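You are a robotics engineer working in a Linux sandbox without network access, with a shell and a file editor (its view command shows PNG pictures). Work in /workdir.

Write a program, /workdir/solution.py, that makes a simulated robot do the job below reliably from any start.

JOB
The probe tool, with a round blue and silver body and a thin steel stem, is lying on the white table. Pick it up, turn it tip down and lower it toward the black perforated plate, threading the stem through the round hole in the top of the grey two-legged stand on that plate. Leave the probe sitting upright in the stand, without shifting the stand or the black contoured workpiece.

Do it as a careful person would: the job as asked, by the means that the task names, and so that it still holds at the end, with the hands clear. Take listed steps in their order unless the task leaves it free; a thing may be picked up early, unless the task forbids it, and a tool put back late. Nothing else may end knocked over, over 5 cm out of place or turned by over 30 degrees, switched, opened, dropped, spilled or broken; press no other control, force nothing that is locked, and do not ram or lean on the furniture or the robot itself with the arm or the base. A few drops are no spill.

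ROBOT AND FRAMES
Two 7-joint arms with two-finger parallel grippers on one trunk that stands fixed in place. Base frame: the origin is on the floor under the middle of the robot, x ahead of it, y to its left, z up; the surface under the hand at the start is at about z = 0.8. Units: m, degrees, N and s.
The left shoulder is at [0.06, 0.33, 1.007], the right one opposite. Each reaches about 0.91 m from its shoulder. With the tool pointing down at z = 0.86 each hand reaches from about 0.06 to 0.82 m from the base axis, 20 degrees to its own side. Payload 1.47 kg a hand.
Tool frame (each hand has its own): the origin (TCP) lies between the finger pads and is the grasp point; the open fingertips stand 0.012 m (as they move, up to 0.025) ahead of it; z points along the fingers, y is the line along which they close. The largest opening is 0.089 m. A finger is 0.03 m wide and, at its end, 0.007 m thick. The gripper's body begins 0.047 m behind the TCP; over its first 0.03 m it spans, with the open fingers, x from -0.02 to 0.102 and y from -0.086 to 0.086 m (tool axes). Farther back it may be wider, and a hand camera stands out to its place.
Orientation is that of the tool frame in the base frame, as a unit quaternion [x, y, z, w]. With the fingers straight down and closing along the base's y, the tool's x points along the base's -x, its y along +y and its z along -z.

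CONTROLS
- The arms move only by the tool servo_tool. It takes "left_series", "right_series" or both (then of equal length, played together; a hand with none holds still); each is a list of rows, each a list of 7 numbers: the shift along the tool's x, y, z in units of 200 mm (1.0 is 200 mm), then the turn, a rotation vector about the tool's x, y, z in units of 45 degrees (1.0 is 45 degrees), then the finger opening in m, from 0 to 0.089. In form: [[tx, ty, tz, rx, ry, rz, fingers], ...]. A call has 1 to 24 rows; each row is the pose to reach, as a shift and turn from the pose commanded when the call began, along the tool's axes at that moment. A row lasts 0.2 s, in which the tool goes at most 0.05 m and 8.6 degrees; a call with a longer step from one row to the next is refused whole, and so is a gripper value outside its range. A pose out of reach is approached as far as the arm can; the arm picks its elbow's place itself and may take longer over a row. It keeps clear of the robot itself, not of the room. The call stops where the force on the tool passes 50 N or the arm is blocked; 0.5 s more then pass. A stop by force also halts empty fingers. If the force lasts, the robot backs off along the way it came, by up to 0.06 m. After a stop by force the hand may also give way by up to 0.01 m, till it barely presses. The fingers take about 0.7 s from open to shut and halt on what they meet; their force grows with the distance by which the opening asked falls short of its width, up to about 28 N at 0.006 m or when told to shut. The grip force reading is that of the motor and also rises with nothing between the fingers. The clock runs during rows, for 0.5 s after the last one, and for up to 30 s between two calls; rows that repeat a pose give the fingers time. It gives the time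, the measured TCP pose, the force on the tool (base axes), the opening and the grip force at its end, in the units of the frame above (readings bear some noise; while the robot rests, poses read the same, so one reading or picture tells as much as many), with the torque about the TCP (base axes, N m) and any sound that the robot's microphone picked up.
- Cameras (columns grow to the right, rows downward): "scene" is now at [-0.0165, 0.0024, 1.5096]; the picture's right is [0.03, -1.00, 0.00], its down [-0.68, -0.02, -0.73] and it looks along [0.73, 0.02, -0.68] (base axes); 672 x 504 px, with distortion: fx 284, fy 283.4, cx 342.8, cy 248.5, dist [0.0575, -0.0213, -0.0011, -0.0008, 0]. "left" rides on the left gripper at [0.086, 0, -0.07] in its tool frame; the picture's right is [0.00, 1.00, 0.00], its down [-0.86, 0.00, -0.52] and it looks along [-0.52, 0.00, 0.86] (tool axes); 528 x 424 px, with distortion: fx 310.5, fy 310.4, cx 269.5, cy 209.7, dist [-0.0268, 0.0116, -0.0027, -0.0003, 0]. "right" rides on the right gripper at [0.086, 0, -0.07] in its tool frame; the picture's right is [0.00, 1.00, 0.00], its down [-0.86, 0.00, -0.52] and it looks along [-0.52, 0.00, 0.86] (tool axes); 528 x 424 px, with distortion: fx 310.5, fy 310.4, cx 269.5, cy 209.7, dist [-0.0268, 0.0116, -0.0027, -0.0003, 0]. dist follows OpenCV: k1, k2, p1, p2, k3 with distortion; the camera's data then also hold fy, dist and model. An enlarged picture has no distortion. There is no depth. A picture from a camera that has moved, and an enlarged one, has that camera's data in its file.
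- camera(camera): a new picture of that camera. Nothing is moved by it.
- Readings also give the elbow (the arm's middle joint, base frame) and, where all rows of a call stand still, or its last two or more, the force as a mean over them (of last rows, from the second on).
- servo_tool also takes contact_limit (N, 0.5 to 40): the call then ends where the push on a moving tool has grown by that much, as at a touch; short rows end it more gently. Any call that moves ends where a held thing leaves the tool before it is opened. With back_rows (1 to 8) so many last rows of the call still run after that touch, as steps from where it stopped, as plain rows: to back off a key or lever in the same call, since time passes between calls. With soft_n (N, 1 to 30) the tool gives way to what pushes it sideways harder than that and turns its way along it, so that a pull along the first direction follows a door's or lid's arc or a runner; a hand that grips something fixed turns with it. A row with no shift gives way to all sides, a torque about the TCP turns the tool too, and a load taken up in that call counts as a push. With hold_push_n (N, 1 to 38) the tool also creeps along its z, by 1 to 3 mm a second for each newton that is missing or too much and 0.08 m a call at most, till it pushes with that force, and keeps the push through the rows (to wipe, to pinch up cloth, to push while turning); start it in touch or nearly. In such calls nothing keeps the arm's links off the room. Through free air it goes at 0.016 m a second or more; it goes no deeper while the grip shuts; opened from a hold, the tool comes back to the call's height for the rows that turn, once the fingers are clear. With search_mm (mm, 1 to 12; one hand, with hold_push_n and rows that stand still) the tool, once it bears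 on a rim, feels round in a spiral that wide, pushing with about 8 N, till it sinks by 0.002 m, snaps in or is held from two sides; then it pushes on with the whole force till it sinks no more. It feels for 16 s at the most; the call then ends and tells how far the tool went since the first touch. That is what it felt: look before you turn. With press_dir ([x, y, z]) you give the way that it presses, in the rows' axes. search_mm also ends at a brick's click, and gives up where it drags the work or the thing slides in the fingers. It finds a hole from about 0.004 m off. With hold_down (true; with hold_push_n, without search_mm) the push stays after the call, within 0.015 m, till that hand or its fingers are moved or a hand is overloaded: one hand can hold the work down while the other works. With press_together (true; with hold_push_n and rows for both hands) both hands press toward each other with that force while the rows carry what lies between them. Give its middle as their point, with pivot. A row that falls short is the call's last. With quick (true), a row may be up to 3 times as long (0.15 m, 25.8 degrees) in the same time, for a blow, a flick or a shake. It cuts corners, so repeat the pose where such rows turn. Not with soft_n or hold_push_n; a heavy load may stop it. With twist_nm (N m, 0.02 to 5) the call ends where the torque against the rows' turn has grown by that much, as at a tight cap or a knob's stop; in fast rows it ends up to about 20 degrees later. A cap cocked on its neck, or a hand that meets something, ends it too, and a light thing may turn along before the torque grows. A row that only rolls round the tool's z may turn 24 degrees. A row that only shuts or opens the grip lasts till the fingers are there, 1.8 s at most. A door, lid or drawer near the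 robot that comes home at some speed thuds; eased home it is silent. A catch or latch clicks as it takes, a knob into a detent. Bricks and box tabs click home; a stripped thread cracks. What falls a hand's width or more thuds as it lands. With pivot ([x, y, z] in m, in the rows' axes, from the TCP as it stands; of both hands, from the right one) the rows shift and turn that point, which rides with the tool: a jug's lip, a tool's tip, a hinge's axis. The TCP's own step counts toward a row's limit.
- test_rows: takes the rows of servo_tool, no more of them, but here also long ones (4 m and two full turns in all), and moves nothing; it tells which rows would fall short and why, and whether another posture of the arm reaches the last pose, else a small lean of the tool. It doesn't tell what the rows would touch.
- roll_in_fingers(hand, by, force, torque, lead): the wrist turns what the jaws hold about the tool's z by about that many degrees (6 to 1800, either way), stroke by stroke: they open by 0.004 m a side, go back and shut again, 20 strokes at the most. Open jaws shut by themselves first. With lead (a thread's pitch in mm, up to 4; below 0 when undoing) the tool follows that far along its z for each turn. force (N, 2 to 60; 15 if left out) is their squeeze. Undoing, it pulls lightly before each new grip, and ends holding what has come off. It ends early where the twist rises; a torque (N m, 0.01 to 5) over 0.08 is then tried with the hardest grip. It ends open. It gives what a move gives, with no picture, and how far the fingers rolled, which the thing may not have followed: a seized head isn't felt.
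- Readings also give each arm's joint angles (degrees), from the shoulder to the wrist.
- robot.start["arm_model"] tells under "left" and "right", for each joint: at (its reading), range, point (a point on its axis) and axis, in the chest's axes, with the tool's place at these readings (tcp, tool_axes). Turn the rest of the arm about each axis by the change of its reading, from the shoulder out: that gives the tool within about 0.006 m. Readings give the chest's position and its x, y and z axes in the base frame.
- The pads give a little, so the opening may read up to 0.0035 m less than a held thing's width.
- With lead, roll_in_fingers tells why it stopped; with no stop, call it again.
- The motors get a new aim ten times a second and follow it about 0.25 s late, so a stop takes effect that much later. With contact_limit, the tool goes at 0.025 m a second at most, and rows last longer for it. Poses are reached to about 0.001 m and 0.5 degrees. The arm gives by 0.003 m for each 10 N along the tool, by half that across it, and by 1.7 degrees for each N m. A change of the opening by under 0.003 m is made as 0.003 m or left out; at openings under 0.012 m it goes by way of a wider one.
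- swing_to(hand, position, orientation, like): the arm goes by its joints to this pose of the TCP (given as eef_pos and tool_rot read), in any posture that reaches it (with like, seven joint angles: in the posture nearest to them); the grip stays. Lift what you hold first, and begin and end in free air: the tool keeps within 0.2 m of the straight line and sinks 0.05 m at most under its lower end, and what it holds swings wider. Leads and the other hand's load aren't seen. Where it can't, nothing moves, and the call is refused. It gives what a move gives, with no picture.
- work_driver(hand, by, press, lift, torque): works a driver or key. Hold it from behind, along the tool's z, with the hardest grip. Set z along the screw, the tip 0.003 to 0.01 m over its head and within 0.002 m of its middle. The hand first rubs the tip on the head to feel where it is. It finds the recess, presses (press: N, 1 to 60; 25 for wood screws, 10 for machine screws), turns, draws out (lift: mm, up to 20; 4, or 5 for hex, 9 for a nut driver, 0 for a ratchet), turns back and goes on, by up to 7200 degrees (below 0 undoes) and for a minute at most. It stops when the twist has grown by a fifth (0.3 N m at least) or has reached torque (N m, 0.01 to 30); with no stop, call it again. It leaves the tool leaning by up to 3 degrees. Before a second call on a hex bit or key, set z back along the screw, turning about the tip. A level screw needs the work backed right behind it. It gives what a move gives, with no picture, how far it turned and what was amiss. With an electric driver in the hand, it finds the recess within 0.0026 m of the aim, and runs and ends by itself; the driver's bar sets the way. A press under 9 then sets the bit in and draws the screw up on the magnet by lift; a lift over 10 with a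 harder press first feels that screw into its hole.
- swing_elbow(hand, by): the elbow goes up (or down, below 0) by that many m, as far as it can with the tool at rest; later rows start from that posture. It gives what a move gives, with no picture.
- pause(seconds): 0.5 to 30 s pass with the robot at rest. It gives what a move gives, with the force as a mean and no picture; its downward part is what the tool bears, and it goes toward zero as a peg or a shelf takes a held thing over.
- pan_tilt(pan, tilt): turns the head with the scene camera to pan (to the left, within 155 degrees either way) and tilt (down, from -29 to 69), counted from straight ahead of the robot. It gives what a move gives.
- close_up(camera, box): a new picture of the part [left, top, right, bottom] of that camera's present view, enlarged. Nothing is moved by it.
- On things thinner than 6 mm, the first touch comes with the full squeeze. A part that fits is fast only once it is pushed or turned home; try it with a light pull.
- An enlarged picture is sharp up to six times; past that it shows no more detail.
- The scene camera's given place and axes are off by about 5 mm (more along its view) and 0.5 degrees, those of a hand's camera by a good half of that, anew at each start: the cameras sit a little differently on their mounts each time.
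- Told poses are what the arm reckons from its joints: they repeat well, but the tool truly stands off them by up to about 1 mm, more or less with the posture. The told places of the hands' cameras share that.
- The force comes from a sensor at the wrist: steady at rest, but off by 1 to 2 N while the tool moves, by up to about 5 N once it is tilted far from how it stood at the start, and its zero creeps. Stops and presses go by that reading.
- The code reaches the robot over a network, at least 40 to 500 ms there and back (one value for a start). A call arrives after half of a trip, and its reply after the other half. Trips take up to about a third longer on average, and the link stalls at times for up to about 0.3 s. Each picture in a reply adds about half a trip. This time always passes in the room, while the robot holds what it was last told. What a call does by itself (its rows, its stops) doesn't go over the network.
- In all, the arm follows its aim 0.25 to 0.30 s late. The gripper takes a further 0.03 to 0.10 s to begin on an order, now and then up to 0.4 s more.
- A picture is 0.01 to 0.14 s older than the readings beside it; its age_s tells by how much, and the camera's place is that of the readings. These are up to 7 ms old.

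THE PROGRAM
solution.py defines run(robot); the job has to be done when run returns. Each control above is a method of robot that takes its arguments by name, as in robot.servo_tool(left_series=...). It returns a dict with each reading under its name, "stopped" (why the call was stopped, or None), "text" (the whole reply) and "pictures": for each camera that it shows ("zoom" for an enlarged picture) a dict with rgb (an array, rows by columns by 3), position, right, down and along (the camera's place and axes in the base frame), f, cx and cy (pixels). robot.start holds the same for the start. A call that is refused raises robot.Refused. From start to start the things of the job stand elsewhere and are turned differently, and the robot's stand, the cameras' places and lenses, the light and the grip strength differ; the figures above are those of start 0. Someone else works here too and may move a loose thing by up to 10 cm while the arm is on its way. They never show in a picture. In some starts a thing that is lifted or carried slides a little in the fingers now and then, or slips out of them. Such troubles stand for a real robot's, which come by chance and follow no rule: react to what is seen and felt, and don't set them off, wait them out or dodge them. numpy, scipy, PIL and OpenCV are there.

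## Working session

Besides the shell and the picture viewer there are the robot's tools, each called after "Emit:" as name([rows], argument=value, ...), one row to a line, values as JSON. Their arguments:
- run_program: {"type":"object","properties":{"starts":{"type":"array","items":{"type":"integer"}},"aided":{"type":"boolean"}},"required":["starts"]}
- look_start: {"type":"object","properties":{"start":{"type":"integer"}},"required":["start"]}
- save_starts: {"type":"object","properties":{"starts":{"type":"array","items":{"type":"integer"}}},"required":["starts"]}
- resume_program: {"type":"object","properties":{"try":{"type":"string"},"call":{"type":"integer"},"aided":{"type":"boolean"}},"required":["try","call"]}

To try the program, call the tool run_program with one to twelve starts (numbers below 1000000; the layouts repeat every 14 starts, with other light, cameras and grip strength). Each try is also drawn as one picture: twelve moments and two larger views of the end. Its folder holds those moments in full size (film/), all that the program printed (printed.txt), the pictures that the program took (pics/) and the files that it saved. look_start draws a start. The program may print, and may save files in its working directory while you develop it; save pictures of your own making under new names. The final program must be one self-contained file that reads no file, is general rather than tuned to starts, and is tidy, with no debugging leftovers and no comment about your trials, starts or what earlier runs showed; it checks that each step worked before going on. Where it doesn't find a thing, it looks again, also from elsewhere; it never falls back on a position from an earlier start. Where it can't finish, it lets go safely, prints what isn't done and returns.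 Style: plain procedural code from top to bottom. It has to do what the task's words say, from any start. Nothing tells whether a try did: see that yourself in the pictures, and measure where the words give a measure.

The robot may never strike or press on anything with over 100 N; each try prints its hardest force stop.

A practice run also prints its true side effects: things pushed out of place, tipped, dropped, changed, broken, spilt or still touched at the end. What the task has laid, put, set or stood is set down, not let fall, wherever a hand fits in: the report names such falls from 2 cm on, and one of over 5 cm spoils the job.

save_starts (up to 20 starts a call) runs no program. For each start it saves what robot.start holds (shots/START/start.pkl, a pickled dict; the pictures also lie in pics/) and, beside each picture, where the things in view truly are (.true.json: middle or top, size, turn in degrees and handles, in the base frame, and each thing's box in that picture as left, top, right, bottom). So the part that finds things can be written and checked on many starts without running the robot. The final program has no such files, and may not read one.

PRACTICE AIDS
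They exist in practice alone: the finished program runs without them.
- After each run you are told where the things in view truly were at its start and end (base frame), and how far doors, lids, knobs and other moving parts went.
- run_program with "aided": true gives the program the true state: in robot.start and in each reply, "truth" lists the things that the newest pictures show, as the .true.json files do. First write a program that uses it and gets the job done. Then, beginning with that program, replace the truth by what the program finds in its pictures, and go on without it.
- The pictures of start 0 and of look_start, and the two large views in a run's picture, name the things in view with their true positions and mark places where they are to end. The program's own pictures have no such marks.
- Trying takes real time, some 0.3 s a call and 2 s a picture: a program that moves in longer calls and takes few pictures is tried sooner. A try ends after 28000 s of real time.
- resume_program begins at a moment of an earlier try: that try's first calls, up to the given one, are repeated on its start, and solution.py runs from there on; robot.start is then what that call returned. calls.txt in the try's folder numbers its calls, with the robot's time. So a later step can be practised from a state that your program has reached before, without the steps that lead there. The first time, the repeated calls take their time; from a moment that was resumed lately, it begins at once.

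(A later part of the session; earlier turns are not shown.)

```bash
cd /workdir && cat dev/main.py
```

```text
"""Picks up the probe tool and seats it, tip down, in the two-legged stand.

One hand (the holder) carries the probe while the camera of the other (the watcher) looks at the stand.
Things are found by fitting their outlines to the edges in enlarged pictures. Lengths are in metres.
"""
import cv2
import numpy as np
from scipy.optimize import least_squares
from scipy.spatial.transform import Rotation

UP = np.array([0.0, 0.0, 1.0])
TABLE = 0.8
SIDE = {"left": 1, "right": -1}
OTHER = {"left": "right", "right": "left"}
OPEN, SHUT = 0.089, 0.0

# The stand. Its origin is the middle of the hole on the top face; x runs from leg to leg.
STAND_HEIGHT = 0.18
TOP_HALF, TOP_CORNER, TOP_THICK = np.array([0.044, 0.034]), 0.012, 0.01
HOLE_RADIUS = 0.01885
LEG_AT, LEG_RADIUS, LEG_END = 0.034, 0.005, -0.15

# The probe. Its origin is the middle of the blue band; z runs along the stem, away from the tip.
BODY_RADIUS, BAND_HALF, TIP = 0.032, 0.0101, 0.1765
PROBE_DRUMS = [(-0.0185, 0.022, BODY_RADIUS), (-0.025, -0.02, 0.0269), (-0.0644, -0.025, 0.0154),
               (-0.145, -0.0644, 0.0035), (-0.158, -0.148, 0.0055), (-0.1638, -0.158, 0.0086),
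               (-0.176, -0.1642, 0.0035)]  # lower end, upper end, radius
PROBE_RINGS = [(0.0237, 0.0306), (BAND_HALF, BODY_RADIUS), (-BAND_HALF, BODY_RADIUS), (-0.0644, 0.0154),
               (-0.1641, 0.0085), (-0.1762, 0.003)]  # height, radius

# Heights of the probe's origin over the hole: tip just clear, collar just clear, and at rest.
ABOVE, THREADED, SEATED = TIP + 0.014, 0.08, 0.0269

# Boxes (tool frame, mirrored in y) round a hand that holds the probe; they hide what lies behind them.
HAND_BOXES = [((-0.017, 0.03, -0.05), (0.017, 0.052, 0.027)), ((-0.019, 0.03, -0.1), (0.019, 0.088, -0.012)),
              ((-0.03, 0.0, -0.25), (0.03, 0.05, -0.04))]

# The watcher's places: angle round the stand from its own shoulder's line (degrees), and distance.
SIDE_VIEW, FRONT_VIEW = (40, 0.35), (10, 0.37)

latest = {}  # the newest readings
cameras = {}  # each camera's data; those of the hands in their tool frames


class Trouble(Exception):
    """A step did not work."""


# ---- Geometry

def unit(v):
    return np.asarray(v, float) / np.linalg.norm(v)


def frame(z, x):
    """Axes (as columns) with the given z, and x as near to the given one as it can be."""
    z = unit(z)
    x = unit(x - np.dot(x, z) * z)
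    return np.column_stack([x, np.cross(z, x), z])


def turn(rotvec):
    return Rotation.from_rotvec(rotvec).as_matrix()


def heading(angle):
    return np.array([np.cos(angle), np.sin(angle), 0.0])


def angle_between(a, b):
    return np.degrees(np.arccos(np.clip(np.dot(a, b), -1, 1)))


def camera_axes(pic):
    return np.column_stack([pic["right"], pic["down"], pic["along"]])


def project(pic, points):
    """Pixels of base frame points, without lens distortion, as in an enlarged picture."""
    c = (points - pic["position"]) @ camera_axes(pic)
    return pic["f"] * c[..., :2] / np.maximum(c[..., 2:], 0.01) + [pic["cx"], pic["cy"]]


def onto_plane(pic, pixel, point, normal):
    ray = camera_axes(pic) @ [(pixel[0] - pic["cx"]) / pic["f"], (pixel[1] - pic["cy"]) / pic["f"], 1.0]
    return pic["position"] + ray * np.dot(point - pic["position"], normal) / np.dot(ray, normal)


def in_picture(pic, pixels):
    return np.all((pixels > 2) & (pixels < np.array(pic["rgb"].shape[1::-1]) - 3), axis=-1)


# ---- Shapes: edges are rows of point and tangent, solids tell which points lie inside

def segment(a, b, spacing):
    count = max(1, round(np.linalg.norm(b - a) / spacing))
    share = (np.arange(count)[:, None] + 0.5) / count
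    return np.hstack([a + share * (b - a), np.tile(unit(b - a), (count, 1))])


def ring(height, radius, spacing):
    angle = np.linspace(0, 2 * np.pi, max(10, round(2 * np.pi * radius / spacing)), endpoint=False)
    c, s, zero = np.cos(angle), np.sin(angle), 0 * angle
    return np.column_stack([radius * c, radius * s, zero + height, -s, c, zero])


def flanks(x, low, high, radius, eye, spacing):
    """The two outline edges of an upright cylinder at (x, 0), as seen from eye."""
    facing = np.arctan2(eye[1], eye[0] - x)
    spread = np.arccos(radius / max(np.hypot(eye[0] - x, eye[1]), radius))
    feet = [[x, 0, 0] + radius * heading(facing + side * spread) for side in (-1, 1)]
    return np.vstack([segment(foot + low * UP, foot + high * UP, spacing) for foot in feet])


def probe_edges(eye, spacing):
    return np.vstack([flanks(0.0, low, high, radius, eye, spacing) for low, high, radius in PROBE_DRUMS]
                     + [ring(height, radius, 1.5 * spacing) for height, radius in PROBE_RINGS])


def probe_solid(p):
    out, z = np.hypot(p[..., 0], p[..., 1]) + 0.0004, p[..., 2]
    return np.any([(z > low + 0.0002) & (z < high) & (out < radius) for low, high, radius in PROBE_DRUMS], axis=0)


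def stand_edges(eye, spacing):
    corners = [np.append((TOP_HALF - TOP_CORNER) * signs, 0) + TOP_CORNER * heading(np.radians(90 * k + angle))
               for k, signs in enumerate([(1, 1), (-1, 1), (-1, -1), (1, -1)]) for angle in (0, 30, 60, 90)]
    top = np.vstack([segment(corners[k - 1], corners[k], spacing) for k in range(len(corners))]
                    + [ring(0.0, HOLE_RADIUS, 0.6 * spacing)])
    legs = [flanks(x, LEG_END, -TOP_THICK, LEG_RADIUS, eye, 2 * spacing) for x in (-LEG_AT, LEG_AT)]
    return np.vstack([top, top - [0, 0, TOP_THICK, 0, 0, 0]] + legs)


def stand_solid(p):
    x, y, z = np.abs(p[..., 0]), np.abs(p[..., 1]), p[..., 2]
    beyond = np.hypot(np.maximum(x - TOP_HALF[0] + TOP_CORNER, 0), np.maximum(y - TOP_HALF[1] + TOP_CORNER, 0))
    top = (np.abs(z + TOP_THICK / 2) < TOP_THICK / 2 - 0.0001) & (beyond < TOP_CORNER - 0.0005)
    legs = (z < -TOP_THICK) & (np.hypot(x - LEG_AT, y) < LEG_RADIUS - 0.0004)
    return top & (np.hypot(x, y) > HOLE_RADIUS + 0.0003) | legs


def hand_solid(p):
    p = np.stack([p[..., 0], np.abs(p[..., 1]), p[..., 2]], axis=-1)
    return np.any([np.all((p >= low) & (p <= high), axis=-1) for low, high in HAND_BOXES], axis=0)


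def probe_at(p, R, leeway):
    """leeway is how far a fit may shift (m) and turn (rad) the thing along and about its own axes."""
    return {"edges": probe_edges, "solid": probe_solid, "p": p, "R": R, "leeway": np.array(leeway)}


def stand_at(x, y, angle):
    return {"edges": stand_edges, "solid": stand_solid, "p": np.array([x, y, TABLE + STAND_HEIGHT]),
            "R": turn(angle * UP), "leeway": np.array([0.03, 0.03, 0.002, 1e-4, 1e-4, 0.5])}


# ---- Fitting shapes to pictures

def visible_edges(pic, thing, others, spacing):
    """Points and tangents (base frame) of the edges that neither the thing itself nor the others hide."""
    edges = thing["edges"]((pic["position"] - thing["p"]) @ thing["R"], spacing)
    points, tangents = edges[:, :3] @ thing["R"].T + thing["p"], edges[:, 3:] @ thing["R"].T
    rays = pic["position"] - points
    rays /= np.linalg.norm(rays, axis=1, keepdims=True)
    path = points[:, None] + rays[:, None] * (np.linspace(0.04, 0.4, 44) ** 2)[:, None]
    hidden = np.any([body["solid"]((path - body["p"]) @ body["R"]) for body in [thing, *others]], axis=(0, 2))
    return points[~hidden], tangents[~hidden]


def edge_pixels(pic, points, tangents):
    """Pixels of edge points, and the edges' normals there."""
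    pixels = project(pic, points)
    along = project(pic, points + 1e-4 * tangents) - pixels
    along /= np.linalg.norm(along, axis=1, keepdims=True) + 1e-12
    return pixels, np.column_stack([-along[:, 1], along[:, 0]])


def slopes(pic, shrink):
    """Each colour's gradients to the right and downward, and the light level to weigh them against."""
    rgb = cv2.resize(pic["rgb"].astype(np.float32), None, fx=1 / shrink, fy=1 / shrink, interpolation=cv2.INTER_AREA)
    rgb = cv2.GaussianBlur(rgb, (0, 0), 0.6)
    level = 2 * np.sqrt((cv2.GaussianBlur(rgb.mean(axis=2), (0, 0), 2) + 8) * max(np.percentile(rgb, 90), 60))
    return cv2.Sobel(rgb, -1, 1, 0, scale=1 / 8), cv2.Sobel(rgb, -1, 0, 1, scale=1 / 8), level.astype(np.float32)


def search(pic, guesses, others, normal, reach, keep):
    """Slides each guess by up to reach across the normal; gives those whose edges then agree best."""
    depth = max(0.1, np.median([np.dot(guess["p"] - pic["position"], pic["along"]) for guess in guesses]))
    shrink = max(1.0, 0.0014 * pic["f"] / depth)
    half = int(np.ceil(reach * pic["f"] / depth / shrink))
    gx, gy, level = slopes(pic, shrink)
    maps = []
    for angle in np.arange(12) * np.pi / 12:
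        across = np.linalg.norm(gx * np.cos(angle) + gy * np.sin(angle), axis=2)
        along = np.linalg.norm(gy * np.cos(angle) - gx * np.sin(angle), axis=2)
        clear = np.maximum(across - 1.5 * along, 0) / level
        clear = cv2.GaussianBlur(clear / (clear + 0.04), (0, 0), 0.9).astype(np.float32)
        maps.append(np.pad(clear - 0.6 * cv2.blur(clear, (15, 15)), 2 * half))
    windows = np.lib.stride_tricks.sliding_window_view(np.array(maps), (2 * half + 1, 2 * half + 1), axis=(1, 2))
    found = []
    for guess in guesses:
        pixels, normals = edge_pixels(pic, *visible_edges(pic, guess, others, 0.005))
        cells = np.round((pixels + 0.5) / shrink - 0.5).astype(int) + half
        inside = np.all((cells >= 0) & (cells < windows.shape[2:0:-1]), axis=1)
        bins = np.round(np.arctan2(normals[:, 1], normals[:, 0]) * 12 / np.pi).astype(int) % 12
        votes = windows[bins[inside], cells[inside, 1], cells[inside, 0]].sum(axis=0) / (len(pixels) + 20)
        row, column = np.unravel_index(np.argmax(votes), votes.shape)
        pixel = project(pic, guess["p"]) + shrink * (np.array([column, row]) - half)
        found.append((votes[row, column], dict(guess, p=onto_plane(pic, pixel, guess["p"], normal))))
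    found.sort(key=lambda item: -item[0])
    return [guess for _, guess in found[:keep]]


def match(pic, gradients, points, tangents, window):
    """For each edge point: its pixel, its normal, the way to the picture's edge, and that edge's clearness."""
    pixels, normals = edge_pixels(pic, points, tangents)
    steps = np.arange(-np.ceil(2 * window) - 1, np.ceil(2 * window) + 2) / 2
    spots = (pixels[:, None] + steps[:, None] * normals[:, None]).astype(np.float32)
    gx, gy, level = (cv2.remap(g, spots[..., 0], spots[..., 1], cv2.INTER_CUBIC) for g in gradients)
    nx, ny = normals[:, 0, None, None], normals[:, 1, None, None]
    across, along = np.linalg.norm(gx * nx + gy * ny, axis=2), np.linalg.norm(gy * nx - gx * ny, axis=2)
    before, here, after = across[:, :-2], across[:, 1:-1], across[:, 2:]
    clear = (here - 1.5 * along[:, 1:-1]) / np.maximum(level[:, 1:-1], 1) - 0.004
    clear = np.maximum(clear, 0) * ((here > before) & (here >= after))
    clear = clear / (clear + 0.025)
    best = np.arange(len(pixels)), np.argmax(clear * np.exp(-(steps[1:-1] / window) ** 2), axis=1)
    bend = np.minimum(before[best] - 2 * here[best] + after[best], -1e-9)
    way = steps[1:-1][best[1]] + 0.25 * np.clip((before[best] - after[best]) / bend, -1, 1)
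    return pixels, normals, way, clear[best] * in_picture(pic, pixels)


def adjusted(things, pics, changes):
    """The things and the pictures' cameras, each shifted and turned by its row of changes."""
    bodies = [dict(thing, p=thing["p"] + thing["R"] @ change[:3], R=thing["R"] @ turn(change[3:]))
              for thing, change in zip(things, changes)]
    views = []
    for pic, change in zip(pics, changes[len(things):]):
        right, down, along = (turn(change[3:]) @ camera_axes(pic)).T
        views.append(dict(pic, position=pic["position"] + change[:3], right=right, down=down, along=along))
    return bodies, views


def misfit(x, scales, things, pics, pairs):
    bodies, views = adjusted(things, pics, x.reshape(-1, 6) * scales)
    return np.concatenate([x] + [
        weights * np.sum((project(views[j], own @ bodies[i]["R"].T + bodies[i]["p"]) - goals) * normals, axis=1)
        for i, j, own, goals, normals, weights in pairs])


def fit(pics, things, screens=()):
    """Fits the things to all pictures at once, letting each camera sit a little off its told place.

    Gives the things anew, each with "seen": the share of its edges that its worst picture shows.
    """
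    gradients = [slopes(pic, 1.0) for pic in pics]
    scales = np.array([thing["leeway"] for thing in things] + [[0.002] * 3 + [0.004] * 3] * len(pics))
    x = np.zeros(scales.size)
    bodies, views = things, pics
    for width in (0.003, 0.003, 0.002, 0.0015, 0.001, 0.0007, 0.0007):
        pairs, seen = [], np.zeros((len(things), len(pics)))
        for i, j in np.ndindex(seen.shape):
            body, view = bodies[i], views[j]
            points, tangents = visible_edges(view, body, [*bodies[:i], *bodies[i + 1:], *screens], 0.002)
            if len(points) == 0:
                continue
            window = np.clip(width * view["f"] / np.linalg.norm(body["p"] - view["position"]), 1.5, 20)
            pixels, normals, way, clear = match(view, gradients[j], points, tangents, window)
            weights = 2 * clear / window / np.sqrt(1 + (2.5 * way / window) ** 2)
            pairs.append((i, j, (points - body["p"]) @ body["R"], pixels + way[:, None] * normals, normals, weights))
            expected = max(np.sum(in_picture(view, pixels)), 0.7 * len(points), 60)
            seen[i, j] = np.sum((clear > 0.25) & (np.abs(way) < 0.6 * window)) / expected
        x = least_squares(misfit, x, args=(scales, things, pics, pairs), max_nfev=3).x
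        bodies, views = adjusted(things, pics, x.reshape(-1, 6) * scales)
    return [dict(body, seen=shares.min()) for body, shares in zip(bodies, seen)]


def best_fit(pic, guesses, others, normal, reach, least):
    """The guess that fits the picture best after search and fit, or None if too few of its edges show."""
    starts = search(pic, guesses, others, normal, reach, 3) if guesses else []
    fits = [fit([pic], [start], others)[0] for start in starts]
    return max((thing for thing in fits if thing["seen"] >= least), key=lambda thing: thing["seen"], default=None)


# ---- Things in one picture

def stand_anywhere(pic):
    """Tries the stand in every turn wherever the picture is dark, as its foot and the plate are."""
    grey = cv2.medianBlur(np.ascontiguousarray(pic["rgb"].max(axis=2)), 15)
    feet = np.array([[x, y, TABLE + 0.025] for x in np.arange(0.5, 1.05, 0.04) for y in np.arange(-0.5, 0.5, 0.04)])
    feet = feet[in_picture(pic, project(pic, feet))]
    columns, rows = project(pic, feet).astype(int).T
    feet = feet[grey[rows, columns] < 0.4 * np.percentile(grey, 90)]
    guesses = [stand_at(x, y, angle) for x, y, _ in feet for angle in np.radians(np.arange(0, 180, 15))]
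    return best_fit(pic, guesses, [], UP, 0.024, 0.55)


def stand_near(pic, stand, screens=()):
    angle = np.arctan2(stand["R"][1, 0], stand["R"][0, 0])
    return best_fit(pic, [stand_at(*stand["p"][:2], angle)], screens, UP, 0.02, 0.5)


< truncated lines 303-318 >
... cv2.CC_STAT_AREA] * (depth / pic["f"]) ** 2
        if depth > 0 and 1e-4 < area < 4e-3 and 0.1 < spot[0] < 1.1 and abs(spot[1]) < 0.8:
            spots.append((blue[labels == k].mean() * min(area, 5e-4), spot))
    return [spot for _, spot in sorted(spots, key=lambda item: -item[0])[:4]]


def lying_probe(pic, spot):
    """The probe that lies, turned any way, with its band near the spot."""
    middle = onto_plane(pic, project(pic, spot), (TABLE + BODY_RADIUS) * UP, UP)
    guesses = [probe_at(middle, frame(heading(angle), UP), [0.004, 0.03, 0.03, 0.3, 0.02, 1e-4])
               for angle in np.radians(np.arange(0, 360, 4))]
    return best_fit(pic, guesses, [], UP, 0.035, 0.45)


def probe_in_stand(pic, stand):
    """The probe that sits in the stand, upright or caught aslant, or None."""
    axes = [UP] + [turn(np.radians(lean) * heading(angle)) @ UP
                   for lean in (5, 10, 15, 20, 25) for angle in np.linspace(0, 2 * np.pi, lean + 3, endpoint=False)]
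    guesses = [probe_at(stand["p"] + 0.04 * axis, frame(axis, stand["R"][:, 0]), [0.01, 0.01, 0.03, 0.1, 0.1, 1e-4])
               for axis in axes]
    return best_fit(pic, guesses, [stand], pic["along"] * [1, 1, 0], 0.025, 0.55)


def probe_in_hand(pic, hand, stand):
    """The held probe, which may have slid and tilted between the pads."""
    guesses = [probe_at(hand["p"] - 0.008 * hand["R"][:, 0], hand["R"] @ turn([0, np.radians(90 + tilt), 0]),
                        [0.02, 0.003, 0.02, 0.015, 0.2, 1e-4]) for tilt in np.arange(-24, 25, 1.5)]
    return best_fit(pic, guesses, [stand, hand], hand["R"][:, 1], 0.025, 0.4)


# ---- Moving and looking

def tool(hand):
    """The hand's measured pose, as a thing that can hide others."""
    return {"solid": hand_solid, "p": np.array(latest[hand + "_eef_pos"]),
            "R": Rotation.from_quat(latest[hand + "_tool_rot"]).as_matrix()}


def shoulder(hand):
    return np.array([0.06, 0.33 * SIDE[hand], 1.007])


def bearing(hand, point):
    """Direction of the point from the hand's shoulder (rad)."""
    way = point - shoulder(hand)
    return np.arctan2(way[1], way[0])


def holding(hand):
    return abs(latest[hand + "_gripper_width"] - 2 * BODY_RADIUS) < 0.006


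def glide(robot, hand, p, R, grip, stride=0.035, rotvec=None, **options):
    """Moves the tool straight to a pose, by stride a row at most; tells why it was stopped, or None."""
    start = tool(hand)
    if rotvec is None:
        rotvec = Rotation.from_matrix(start["R"].T @ R).as_rotvec()
    count = max(1, int(np.ceil(max(np.linalg.norm(p - start["p"]) / stride, np.linalg.norm(rotvec) / 0.12))))
    shares = np.arange(count + 1) / count
    for first in range(0, count, 24):
        begin = shares[first]
        shift = (p - start["p"]) @ start["R"] @ turn(begin * rotvec)
        rows = [[*((share - begin) * shift / 0.2), *((share - begin) * rotvec / (np.pi / 4)), grip]
                for share in shares[first + 1:first + 25]]
        latest.update(robot.servo_tool(**{hand + "_series": np.array(rows).tolist()}, **options))
        if latest["stopped"]:
            break
    return latest["stopped"]


def go(robot, hand, p, R, grip, **options):
    """A move that has to arrive."""
    stopped = glide(robot, hand, p, R, grip, **options)
    if grip == SHUT and not holding(hand):
        raise Trouble("the probe is not in the fingers")
    if stopped:
        raise Trouble(f"the {hand} hand was {stopped}")
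    at = tool(hand)
    if np.linalg.norm(at["p"] - p) > 0.005 or Rotation.from_matrix(at["R"].T @ R).magnitude() > 0.035:
        raise Trouble(f"the {hand} hand does not reach {np.round(p, 3)}")


def point_down(robot, hand, p, x, grip):
    """Goes to p with the fingers down and the tool's x along x, rolling the way that the wrist allows."""
    R, start = frame(-UP, x), tool(hand)["R"]
    rotvec = Rotation.from_matrix(start.T @ R).as_rotvec()
    wrist = latest[hand + "_joint angles"][6] - SIDE[hand] * np.degrees(rotvec[2])
    if abs(wrist) > 175:
        rotvec = rotvec - 2 * np.pi * unit(rotvec)
    go(robot, hand, p, R, grip, rotvec=rotvec)


def park(robot, hand):
    """Takes the empty hand up and aside, fingers down, out of the head camera's view."""
    at = tool(hand)
    if at["p"][2] < 1.1:
        glide(robot, hand, at["p"] * [1, 1, 0] + 1.1 * UP, at["R"], OPEN)
    upright = Rotation.align_vectors([-UP], [at["R"][:, 2]])[0].as_matrix()
    glide(robot, hand, np.array([0.38, 0.4 * SIDE[hand], 1.22]), upright @ at["R"], OPEN)


def note_cameras(start):
    for hand in SIDE:
        pic, at = start["pictures"][hand], tool(hand)
        cameras[hand] = dict(pic, position=(pic["position"] - at["p"]) @ at["R"],
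                             **{axis: pic[axis] @ at["R"] for axis in ("right", "down", "along")})


def turn_head(robot, pan, tilt):
    """Turns the head; gives its whole view without distortion."""
    latest.update(robot.pan_tilt(pan=pan, tilt=tilt))
    cameras["scene"] = robot.camera(camera="scene")["pictures"]["scene"]
    return whole_view(robot, "scene")


def whole_view(robot, camera):
    height, width = cameras[camera]["rgb"].shape[:2]
    return robot.close_up(camera=camera, box=[0, 0, width, height])["pictures"]["zoom"]


def look(robot, camera, point, size):
    """An enlarged picture, size high, round a point."""
    data = cameras[camera]
    if camera in SIDE:
        at = tool(camera)
        point = (point - at["p"]) @ at["R"]
    limits = np.array(data["rgb"].shape[1::-1])
    share = min(1.0, size * data["f"] / max(np.dot(point - data["position"], data["along"]), 0.01) / limits[1])
    corner = np.clip(project(data, point) - share * limits / 2, 0, (1 - share) * limits)
    box = [int(value) for value in (*corner, *(corner + share * limits))]
    return robot.close_up(camera=camera, box=box)["pictures"]["zoom"]


def watch(robot, watcher, stand, view):
    """Aims the watcher's camera at the hole from one of its places."""
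    angle, distance = view
    along = unit(heading(bearing(watcher, stand["p"]) - SIDE[watcher] * np.radians(angle)) - 0.45 * UP)
    R = frame(along, UP) @ frame(cameras[watcher]["along"], -cameras[watcher]["down"]).T
    p = stand["p"] - distance * along - R @ cameras[watcher]["position"]
    at = tool(watcher)
    if np.linalg.norm(p - at["p"]) > 0.025:
        if glide(robot, watcher, p, R, OPEN):
            raise Trouble(f"the {watcher} hand was {latest['stopped']}")
        if latest[watcher + "_elbow"][2] < 1.0:
            latest.update(robot.swing_elbow(hand=watcher, by=0.12))


# ---- The steps of the job

def find_stand(robot):
    for pan in (0, 25, -25):
        turn_head(robot, pan, 42)
        stand = stand_anywhere(look(robot, "scene", 0.82 * heading(np.radians(pan)) + 0.9 * UP, 0.6))
        if stand:
            return stand
    for hand in SIDE:
        stand = stand_anywhere(whole_view(robot, hand))
        if stand:
            return stand
    raise Trouble("the stand is not in sight")


def find_probe(robot):
    for pan, tilt in ((0, 52), (30, 48), (-30, 48)):
        for spot in blue_spots(turn_head(robot, pan, tilt)):
            probe = lying_probe(look(robot, "scene", spot, 0.42), spot)
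            if probe:
                return probe
    for hand in SIDE:
        probe = probe_under(robot, hand)
        if probe:
            return probe
    raise Trouble("the probe is not in sight")


def probe_under(robot, hand):
    pic = whole_view(robot, hand)
    for spot in blue_spots(pic):
        probe = lying_probe(pic, spot)
        if probe:
            return probe
    return None


def inspect_stand(robot, watcher, stand):
    """Looks at the stand with the holder out of the way; gives the stand, and the probe if it is in it."""
    watch(robot, watcher, stand, SIDE_VIEW)
    pic = look(robot, watcher, stand["p"] - 0.035 * UP, 0.26)
    stand = stand_near(pic, stand)
    if stand is None:
        raise Trouble("the stand is not where it was seen")
    return stand, probe_in_stand(pic, stand)


def is_seated(stand, probe):
    way = probe["p"] - stand["p"]
    return way[2] < SEATED + 0.002 and np.linalg.norm(way[:2]) < 0.005 and angle_between(probe["R"][:, 2], UP) < 3


def close_on_probe(robot, holder):
    at = tool(holder)
    go(robot, holder, at["p"], at["R"], SHUT)


def pick_up(robot, holder, probe):
    """Grips the lying probe by its body, with the stem on the side away from the camera, and lifts it."""
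    height = 0.17
    for _ in range(6):
        point_down(robot, holder, probe["p"] + height * UP, probe["R"][:, 2], OPEN)
        before, probe = probe, probe_under(robot, holder)
        if probe is None:
            raise Trouble("the probe is not where it was seen")
        still = np.linalg.norm(probe["p"] - before["p"]) < 0.02 and np.dot(probe["R"][:, 2], before["R"][:, 2]) > 0.99
        if still and height < 0.1:
            break
        height = 0.07 if still else 0.17
    else:
        raise Trouble("the probe does not lie still")
    R = frame(-UP, probe["R"][:, 2])
    p = np.append(probe["p"][:2], max(probe["p"][2], TABLE + BODY_RADIUS))
    go(robot, holder, p + 0.05 * UP, R, OPEN)
    go(robot, holder, p, R, OPEN, stride=0.005, contact_limit=8)
    close_on_probe(robot, holder)
    go(robot, holder, p + 0.1 * UP, R, SHUT)


def reach_direction(holder, stand):
    """The fingers' direction at the stand: a little inward of the shoulder's line, for the longest reach."""
    return heading(bearing(holder, stand["p"]) - SIDE[holder] * np.radians(12))


def tool_pose_for(holder, stand, held, height, lean):
    """The tool's pose that sets the probe's origin height over the hole, with its top leaning back by lean."""
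    ahead = reach_direction(holder, stand)
    axis = UP * np.cos(lean) - ahead * np.sin(lean)
    R = frame(axis, ahead) @ frame(held["axis"], UP).T
    return stand["p"] + height * axis - R @ held["p"], R


def measure(robot, holder, stand, views):
    """Finds stand and held probe in the same pictures, so that the camera's own error cancels out.

    Gives the stand, the probe, and the probe's place in the tool frame.
    """
    watcher, pics, probe = OTHER[holder], [], None
    for view in views:
        watch(robot, watcher, stand, view)
        hand = tool(holder)
        span = np.linalg.norm(hand["p"] - stand["p"]) + 0.13
        pic = look(robot, watcher, (hand["p"] + stand["p"]) / 2 - 0.06 * UP, max(span, 0.21))
        found = stand_near(pic, stand, [hand])
        if found is None:
            raise Trouble("the stand is not where it was seen")
        if not pics:
            stand = found
        pics.append(dict(pic, position=pic["position"] + stand["p"] - found["p"]))
        probe = probe or probe_in_hand(pics[-1], hand, stand)
    if probe is None:
        return None
    stand, probe = fit(pics, [stand, probe], [hand])
    if probe["seen"] < 0.4:
        return None
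    return stand, probe, {"p": (probe["p"] - hand["p"]) @ hand["R"], "axis": probe["R"][:, 2] @ hand["R"]}


def survey(robot, holder, stand, views):
    """Measures from these places, and from others if the probe does not show well."""
    for places in (views, [FRONT_VIEW], [SIDE_VIEW]):
        found = measure(robot, holder, stand, places)
        if found:
            return found
        latest.update(robot.pause(seconds=0.5))
        if not holding(holder):
            raise Trouble("the probe is not in the fingers")
    raise Trouble("the held probe does not show clearly")


def thread(robot, holder, stand):
    """Turns the lifted probe tip down and threads its stem through the hole."""
    lean = np.radians(6)  # spares reach while the hand is high
    ahead, at = reach_direction(holder, stand), tool(holder)
    held = {"p": np.zeros(3), "axis": np.array([1.0, 0.0, 0.0])}
    if angle_between(at["R"][:, 0], ahead) > 60:
        point_down(robot, holder, at["p"] * [1, 1, 0] + 1.05 * UP, ahead, SHUT)
    p, R = tool_pose_for(holder, stand, held, ABOVE, lean)
    go(robot, holder, p - 0.28 * ahead - 0.03 * UP, R, SHUT)
    go(robot, holder, p - 0.11 * ahead, R, SHUT)
    stand, _, held = survey(robot, holder, stand, [SIDE_VIEW])
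    p, R = tool_pose_for(holder, stand, held, ABOVE, lean)
    go(robot, holder, p - 0.08 * ahead, R, SHUT)
    go(robot, holder, p, R, SHUT, stride=0.005, contact_limit=3)
    stand, _, held = survey(robot, holder, stand, [SIDE_VIEW])
    go(robot, holder, *tool_pose_for(holder, stand, held, ABOVE - 0.004, lean), SHUT)
    go(robot, holder, *tool_pose_for(holder, stand, held, ABOVE - 0.05, lean), SHUT, stride=0.005, contact_limit=4)
    go(robot, holder, *tool_pose_for(holder, stand, held, THREADED, 0), SHUT, stride=0.005, contact_limit=4)
    return stand


def lower_until_touch(robot, holder, stand, held, height):
    """Goes down in short steps, each of which also takes out the sideways error of the last."""
    go(robot, holder, *tool_pose_for(holder, stand, held, height, 0), SHUT, stride=0.002)
    free = latest[holder + "_contact_force"][2]
    while height > SEATED - 0.003:
        height -= 0.006
        stopped = glide(robot, holder, *tool_pose_for(holder, stand, held, height, 0), SHUT, 0.0016, contact_limit=5)
        if not holding(holder):
            raise Trouble("the probe is not in the fingers")
        if stopped or latest[holder + "_contact_force"][2] > free + 4:
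            return


def seat(robot, holder, stand):
    """Lowers the threaded probe until its body rests on the stand; the collar's screws barely pass the hole."""
    views = [SIDE_VIEW, FRONT_VIEW]
    for _ in range(8):
        stand, probe, held = survey(robot, holder, stand, views)
        views.reverse()
        lower_until_touch(robot, holder, stand, held, probe["p"][2] - stand["p"][2])
        stand, probe, _ = survey(robot, holder, stand, views[:1])
        if is_seated(stand, probe):
            return stand
        at = tool(holder)
        go(robot, holder, at["p"] + 0.005 * UP, at["R"], SHUT, stride=0.002)
    raise Trouble("the probe does not go down into the hole")


def let_go(robot, hand):
    """Opens the fingers and draws them straight back."""
    at = tool(hand)
    glide(robot, hand, at["p"], at["R"], OPEN)
    if latest[hand + "_gripper_width"] < OPEN - 0.004:
        latest.update(robot.pause(seconds=1.0))
    glide(robot, hand, at["p"] - 0.14 * at["R"][:, 2] + 0.01 * UP, at["R"], OPEN, stride=0.02)


def run(robot):
    latest.update(robot.start)
    note_cameras(robot.start)
    for hand in SIDE:
        park(robot, hand)
    stand = find_stand(robot)
    holder = "left" if stand["p"][1] >= 0 else "right"
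    probe = find_probe(robot)
    stand, _ = inspect_stand(robot, OTHER[holder], stand)
    pick_up(robot, holder, probe)
    stand = thread(robot, holder, stand)
    stand = seat(robot, holder, stand)
    let_go(robot, holder)
    stand, probe = inspect_stand(robot, OTHER[holder], stand)
    print("seated", probe and is_seated(stand, probe))
    for hand in SIDE:
        park(robot, hand)
```

```bash
cd /workdir && cat dev/t2.py && cat dev/draw.py && cat dev/dm.py && cat dev/util.py && ls runs dev
```

```text
import sys,pickle,time,glob; sys.path.insert(0,'dev')
import main as V, numpy as np
np.set_printoptions(precision=1,suppress=True,linewidth=200)
def truth(S):
    T={t['name']:t for t in S['truth']}
    s=np.array(T['probe stand']['centre']); st=V.stand_at(s[0],s[1],np.radians(T['probe stand']['yaw']))
    c=np.array(T['probe tool']['centre']); a=V.unit(c-np.array(T['probe roller']['centre'])) if 'probe roller' in T else np.array([1.,0,0])
    return st,c+0.075*a,a
def show(t,p): return 'None' if t is None else '%s %.2f'%((t['p']-p)*1000,t['seen'])
if __name__=='__main__':
  for r in sorted(glob.glob('runs/007_*')):
    D={t:(p,S) for t,p,S in pickle.load(open(r+'/data.pkl','rb'))}
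    out=[r[-2:]]
    p,S=D['scene_stand']; st,c,a=truth(S); t=time.time(); s=V.stand_anywhere(p); out+=['stand',show(s,st['p']),'%.1fs'%(time.time()-t)]
    sp=V.blue_spots(D['scene'][0]); t=time.time(); pr=V.lying_probe(D['scene_probe'][0],sp[0]); out+=['spots',len(sp),show(pr,c),'%.1fs'%(time.time()-t)]
    p,S=D['above']; sp=V.blue_spots(p); out+=['above',len(sp),show(V.lying_probe(p,sp[0]),c)]
    s2=V.stand_near(D['stand_A'][0],s); t=time.time(); out+=['A',show(s2,st['p']),'empty',V.probe_in_stand(D['stand_A'][0],s2) is None,'%.1fs'%(time.time()-t)]
    if 'done_B' in D:
        s3=V.stand_near(D['done_B'][0],s2); out+=['done',show(V.probe_in_stand(D['done_B'][0],s3),s3['p'])]
    print(*out); out=['     ']
    for tag in ('staged_A','over_A','low_A','low_B','seated_B'):
        p,S=D[tag]; st,c,a=truth(S); V.latest.update(S); h=V.tool('left'); t=time.time()
        s3=V.stand_near(p,s2,[h]); pr=V.probe_in_hand(p,h,s3)
        if pr is None: out+=[tag,'None']; continue
        s3,pr=V.fit([p],[s3,pr],[h]); out+=[tag,show(pr,c-st['p']+s3['p']),'%.1f'%V.angle_between(a,pr['R'][:,2])]
        if tag=='low_A': keep=(p,s3,pr)
        if tag=='low_B':
            b=V.fit([keep[0],dict(p,position=p['position']+keep[1]['p']-s3['p'])],keep[1:],[h]); out+=['both',show(b[1],c-st['p']+b[0]['p'])]
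    print(*out,'%.1fs'%(time.time()-t))
import sys; sys.path.insert(0,'dev')
import cv2,numpy as np
def draw(V,pic,things,screens=(),k=2):
    im=cv2.resize((255*(pic['rgb'][:,:,::-1]/255.)**0.75).astype(np.uint8),None,fx=k,fy=k,interpolation=cv2.INTER_CUBIC)
    g=V.slopes(pic,1.0)
    for i,t in enumerate(things):
        P,T=V.visible_edges(pic,t,things[:i]+things[i+1:]+list(screens),0.002)
        px,n,way,clear,ins=V.match(pic,g,P,T,2.0)
        for q,w,c in zip(px,way,clear):
            col=(0,255,0) if c>0.25 and abs(w)<1 else (0,0,255)
            cv2.circle(im,(int(((q[0]+.5)*k-.5)*16),int(((q[1]+.5)*k-.5)*16)),14,col,-1,cv2.LINE_AA,4)
    return im
def grid(ims,cols):
    H=max(i.shape[0] for i in ims);W=max(i.shape[1] for i in ims)
    M=np.zeros(((len(ims)+cols-1)//cols*H,cols*W,3),np.uint8)
    for k,i in enumerate(ims): M[k//cols*H:k//cols*H+i.shape[0],k%cols*W:k%cols*W+i.shape[1]]=i
    return M
import sys,pickle,cv2,numpy as np
out=sys.argv[1]; cols=int(sys.argv[2]); W=int(sys.argv[3]); tags=sys.argv[4].split(',')
ims=[]
for d in sys.argv[5:]:
    for tag,p,S in pickle.load(open(d+'/data.pkl','rb')):
        if tag in tags or tags==['all']:
            i=cv2.resize(p['rgb'][:,:,::-1],(W,int(W*0.8)),interpolation=cv2.INTER_AREA); cv2.putText(i,d.split('_')[-1]+' '+tag,(3,12),0,0.42,(0,255,255),1); ims.append(i)
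H=ims[0].shape[0]
M=np.zeros(((len(ims)+cols-1)//cols*H,cols*W,3),np.uint8)
for k,i in enumerate(ims): M[k//cols*H:k//cols*H+H,k%cols*W:k%cols*W+W]=i
cv2.imwrite(out,M)
import json,cv2,numpy as np
def load(path):
    d=json.load(open(path[:-4]+'.json')); d={k:(np.array(v,float) if isinstance(v,list) else v) for k,v in d.items()}
    d['rgb']=cv2.imread(path)[:,:,::-1].copy(); return d
def proj(p,P):
    c=(np.asarray(P)-p['position'])@np.array([p['right'],p['down'],p['along']]).T
    x,y=c[...,0]/c[...,2],c[...,1]/c[...,2]
    if 'dist' in p:
        k1,k2,p1,p2,k3=p['dist']; r=x*x+y*y; g=1+k1*r+k2*r*r+k3*r**3
        x,y=x*g+2*p1*x*y+p2*(r+2*x*x),y*g+p1*(r+2*y*y)+2*p2*x*y
    return np.stack([p['f']*x+p['cx'],p.get('fy',p['f'])*y+p['cy']],-1)
def rect(p,o,a,b,ra,rb,k=10,grid=10):
    A,B=np.meshgrid(np.arange(ra[0]*k,ra[1]*k)/k,np.arange(rb[0]*k,rb[1]*k)/k)
    uv=proj(p,np.asarray(o)+(A[...,None]*np.asarray(a)+B[...,None]*np.asarray(b))/1000).astype(np.float32)
    im=cv2.remap(p['rgb'][:,:,::-1].copy(),uv[...,0],uv[...,1],cv2.INTER_CUBIC)
    im=(255*(im/255.)**0.7).astype(np.uint8)
    for v in range(-300,300,grid):
        x=int((v-ra[0])*k); y=int((v-rb[0])*k)
        cv2.line(im,(x,0),(x,8),(0,0,255)); cv2.putText(im,str(v),(x-8,20),0,0.35,(0,0,255))
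        cv2.line(im,(0,y),(8,y),(0,0,255)); cv2.putText(im,str(v),(10,y+4),0,0.35,(0,0,255))
    return im
dev:
calib.py
dm.py
draw.py
kin.py
lib0.py
main.py
mont.py
r1.py
t1.py
t2.py
util.py
vis.py

runs:
002_start0
003_start0
004_start0
005_start1
005_start12
005_start13
005_start2
005_start3
005_start6
006_start0
007_start20
007_start21
007_start22
007_start23
007_start24
007_start25
007_start26
007_start27
007_start28
007_start29
008_start12
009_start12
```

```bash
cd /workdir && sed -n 298,322p dev/main.py; export OMP_NUM_THREADS=1 OPENBLAS_NUM_THREADS=1; time python3 dev/t2.py
```

```text
    angle = np.arctan2(stand["R"][1, 0], stand["R"][0, 0])
    return best_fit(pic, [stand_at(*stand["p"][:2], angle)], screens, UP, 0.02, 0.5)


def blueness(pic):
    rgb = cv2.GaussianBlur(pic["rgb"].astype(np.float32), (0, 0), 0.8)
    grey = rgb.sum(axis=2)
    red, _, blue = np.moveaxis(rgb / np.median(rgb[grey >= np.percentile(grey, 75)], axis=0), 2, 0)
    return (blue - red) / (blue + red + 0.25)


def blue_spots(pic):
    """Places over the table that may be the blue band of the lying probe, the bluest first."""
    blue = blueness(pic)
    count, labels, stats, middles = cv2.connectedComponentsWithStats((blue > 0.2).astype(np.uint8))
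    spots = []
    for k in range(1, count):
        spot = onto_plane(pic, middles[k], (TABLE + 1.7 * BODY_RADIUS) * UP, UP)
        depth = np.dot(spot - pic["position"], pic["along"])
        area = stats[k, cv2.CC_STAT_AREA] * (depth / pic["f"]) ** 2
        if depth > 0 and 1e-4 < area < 4e-3 and 0.1 < spot[0] < 1.1 and abs(spot[1]) < 0.8:
            spots.append((blue[labels == k].mean() * min(area, 5e-4), spot))
    return [spot for _, spot in sorted(spots, key=lambda item: -item[0])[:4]]


20 stand [-0.9 -1.4 -2. ] 0.90 1.2s spots 2 [ 0.6  4.2 -6.5] 0.78 0.3s above 1 [-0.5 -3.4 -4.4] 0.64 A [-0.6  0.7 -0.1] 0.83 empty True 0.2s done [ 0.1  0.2 28.1] 0.89
      staged_A [ 1.3  1.7 -1.8] 0.76 1.5 over_A [  3.7  -1.3 -20.7] 0.41 0.4 low_A [ 0.  -1.9  0.4] 0.75 0.7 low_B [ -6.3   2.3 -33.5] 0.45 0.5 both [0.3 0.5 1.2] 0.45 seated_B [-4.  -4.2  1.3] 0.88 0.4 0.4s
21 stand [-2.   5.9 -0.4] 0.94 1.2s spots 2 [ 0.9  3.9 -3.1] 0.79 0.3s above 1 [-0.9  2.7 -2.1] 0.69 A [-1.7  1.2 -1. ] 0.80 empty True 0.3s done [-0.7 -1.  27. ] 0.82
      staged_A [ 1.3  3.3 -0.2] 0.78 0.9 over_A [0.  1.8 0.2] 0.70 0.3 low_A [ 0.2 -2.5  1.3] 0.73 0.8 low_B [0.5 0.2 0.8] 0.73 0.5 both [0.8 0.5 0.7] 0.71 seated_B [-0.4 -0.6  0.1] 0.86 0.3 0.4s
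22 stand [ 9.6  6.4 -1.6] 0.88 1.2s spots 2 [12.2  4.4 -5.1] 0.75 0.3s above 1 [-4.4  1.4 -3.8] 0.73 A [-1.9 -1.8 -1. ] 0.87 empty True 0.2s done [ 0.8 -0.6 25.9] 0.85
      staged_A [ 0.9  2.4 -0.7] 0.84 1.0 over_A [-0.3 -1.4 -0.2] 0.83 0.3 low_A [ 0.  -2.3  0.3] 0.77 0.7 low_B [-1.4 -1.8  0.9] 0.75 0.4 both [ 1.3 -0.4 -0.2] 0.77 seated_B [ 2.4  0.8 -2. ] 0.87 0.2 0.4s
23 stand [ 4.  -2.7 -0.7] 0.87 1.2s spots 2 [ 2.  -1.4 -3.5] 0.76 0.3s above 1 [-2.7  1.3 -2.8] 0.65 A [1.2 0.4 2.2] 0.85 empty True 0.3s done [-0.1 -1.2 27.9] 0.88
      staged_A [ 0.4  1.4 -0.3] 0.81 0.3 over_A [ 0.1 -1.5  0.4] 0.82 0.7 low_A [ 0.5 -2.   0.4] 0.73 0.6 low_B [-0.1 -1.3  0. ] 0.76 0.5 both [-1.4 -2.6  1. ] 0.71 seated_B [-0.1 -1.2 -0.4] 0.88 0.2 0.4s
24 stand [-1.1 -0.1  0.8] 0.90 1.3s spots 2 [0.4 0.6 1.8] 0.72 0.3s above 1 [-2.   0.6 -4.3] 0.62 A [ 3.6 -1.  -0.7] 0.85 empty True 0.2s done [ 0.7 -1.2 27.2] 0.88
      staged_A [ 0.8  1.7 -0.5] 0.82 0.4 over_A [-0.6 -2.3 -0.5] 0.81 0.0 low_A [-0.4 -1.5  0.3] 0.71 0.4 low_B [-0.9 -1.8  0.3] 0.81 0.5 both [-1.2 -2.   0.8] 0.72 seated_B [-1.1 -2.  -0. ] 0.89 1.1 0.4s
25 stand [ 7.6  0.6 -1.8] 0.92 1.2s spots 2 [10.6  4.2 -5.3] 0.52 0.3s above 1 [-0.3 -0.4 -4.2] 0.77 A [-1.3 -8.2  1.4] 0.83 empty True 0.3s
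      staged_A [ 1.6  5.7 -6.7] 0.64 3.7 over_A [ 1.3  1.2 -1. ] 0.77 0.5 low_A [ 2.1  2.6 -0.6] 0.70 0.7 low_B [ 3.8  2.6 -1.4] 0.41 0.4 both [ 0.8 -1.3  1.7] 0.40 seated_B [ 3.3  0.2 -2.7] 0.53 0.7 0.4s
26 stand [-15.2   8.8   2.3] 0.91 1.3s spots 2 [-12.9   0.9  -0.3] 0.55 0.3s above 1 [-3.  -0.9 -6.3] 0.63 A [-2.2 -4.7  0.9] 0.88 empty True 0.2s
      staged_A [ 2.6  4.9 -3.3] 0.68 1.9 over_A None low_A [ 0.5  0.1 -0.1] 0.80 0.5 low_B [ 7.8  3.3 -3.3] 0.65 0.7 both [ 0.9  0.9 -0.4] 0.70 seated_B [ 2.7  1.8 -2. ] 0.77 0.6 0.4s
27 stand [-4.2  2.5 -0.5] 0.88 1.2s spots 2 [-1.1 -4.4 -1.7] 0.78 0.3s above 1 [-3.3  1.7 -7.5] 0.67 A [ 4.8 -4.8  0.1] 0.82 empty True 0.2s done [-0.6 -0.3 28. ] 0.91
      staged_A [ 2.1  1.9 -0.7] 0.78 0.6 over_A None low_A [ 0.6 -0.6  0.2] 0.77 0.1 low_B [ 6.5  3.  -2.6] 0.75 1.1 both [ 0.9  0.1 -0.1] 0.63 seated_B [-4.8 -2.4  2.2] 0.89 0.2 0.4s
28 stand [-0.8  5.6 -1.7] 0.89 1.4s spots 2 [-2.9  2.2 -4.2] 0.74 0.3s above 1 [5.8 0.3 3.3] 0.76 A [ 2.8 -0.7 -0.4] 0.81 empty True 0.3s done [-1.  -0.6 25.3] 0.68
      staged_A [ 0.8  1.9 -0.3] 0.81 0.5 over_A [ 0.5 -1.9 -0.6] 0.73 0.8 low_A [ 1.6 -0.3 -0.5] 0.73 0.6 low_B None seated_B [-36.4 -16.2  -2.2] 0.70 0.8 0.4s
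29 stand [ 5.2  3.3 -1.8] 0.90 1.2s spots 2 [ 9.2 -1.6 -5.4] 0.78 0.3s above 1 [ 0.3  0.9 -3.6] 0.66 A [ 3.2  2.5 -0.7] 0.87 empty True 0.3s done [ 0.7 -0.5 26.4] 0.86
      staged_A [ 1.4  1.4 -0.5] 0.79 0.3 over_A [-0.2 -1.  -0.1] 0.85 0.7 low_A [-0.5 -4.4  1.8] 0.71 1.0 low_B [ 0.2 -0.2  0.1] 0.68 0.2 both [ 0.5 -0.2  0.6] 0.57 seated_B [-2.8 -1.9 -7.4] 0.89 0.1 0.4s
real	0m46.691s
user	0m46.508s
sys	0m0.168s
```

```bash
cd /workdir && python3 dev/dm.py /tmp/m.png 5 380 staged_A,over_A,low_A,low_B,seated_B runs/007_start20 runs/007_start26 runs/007_start28
```

```text
(no output)
```

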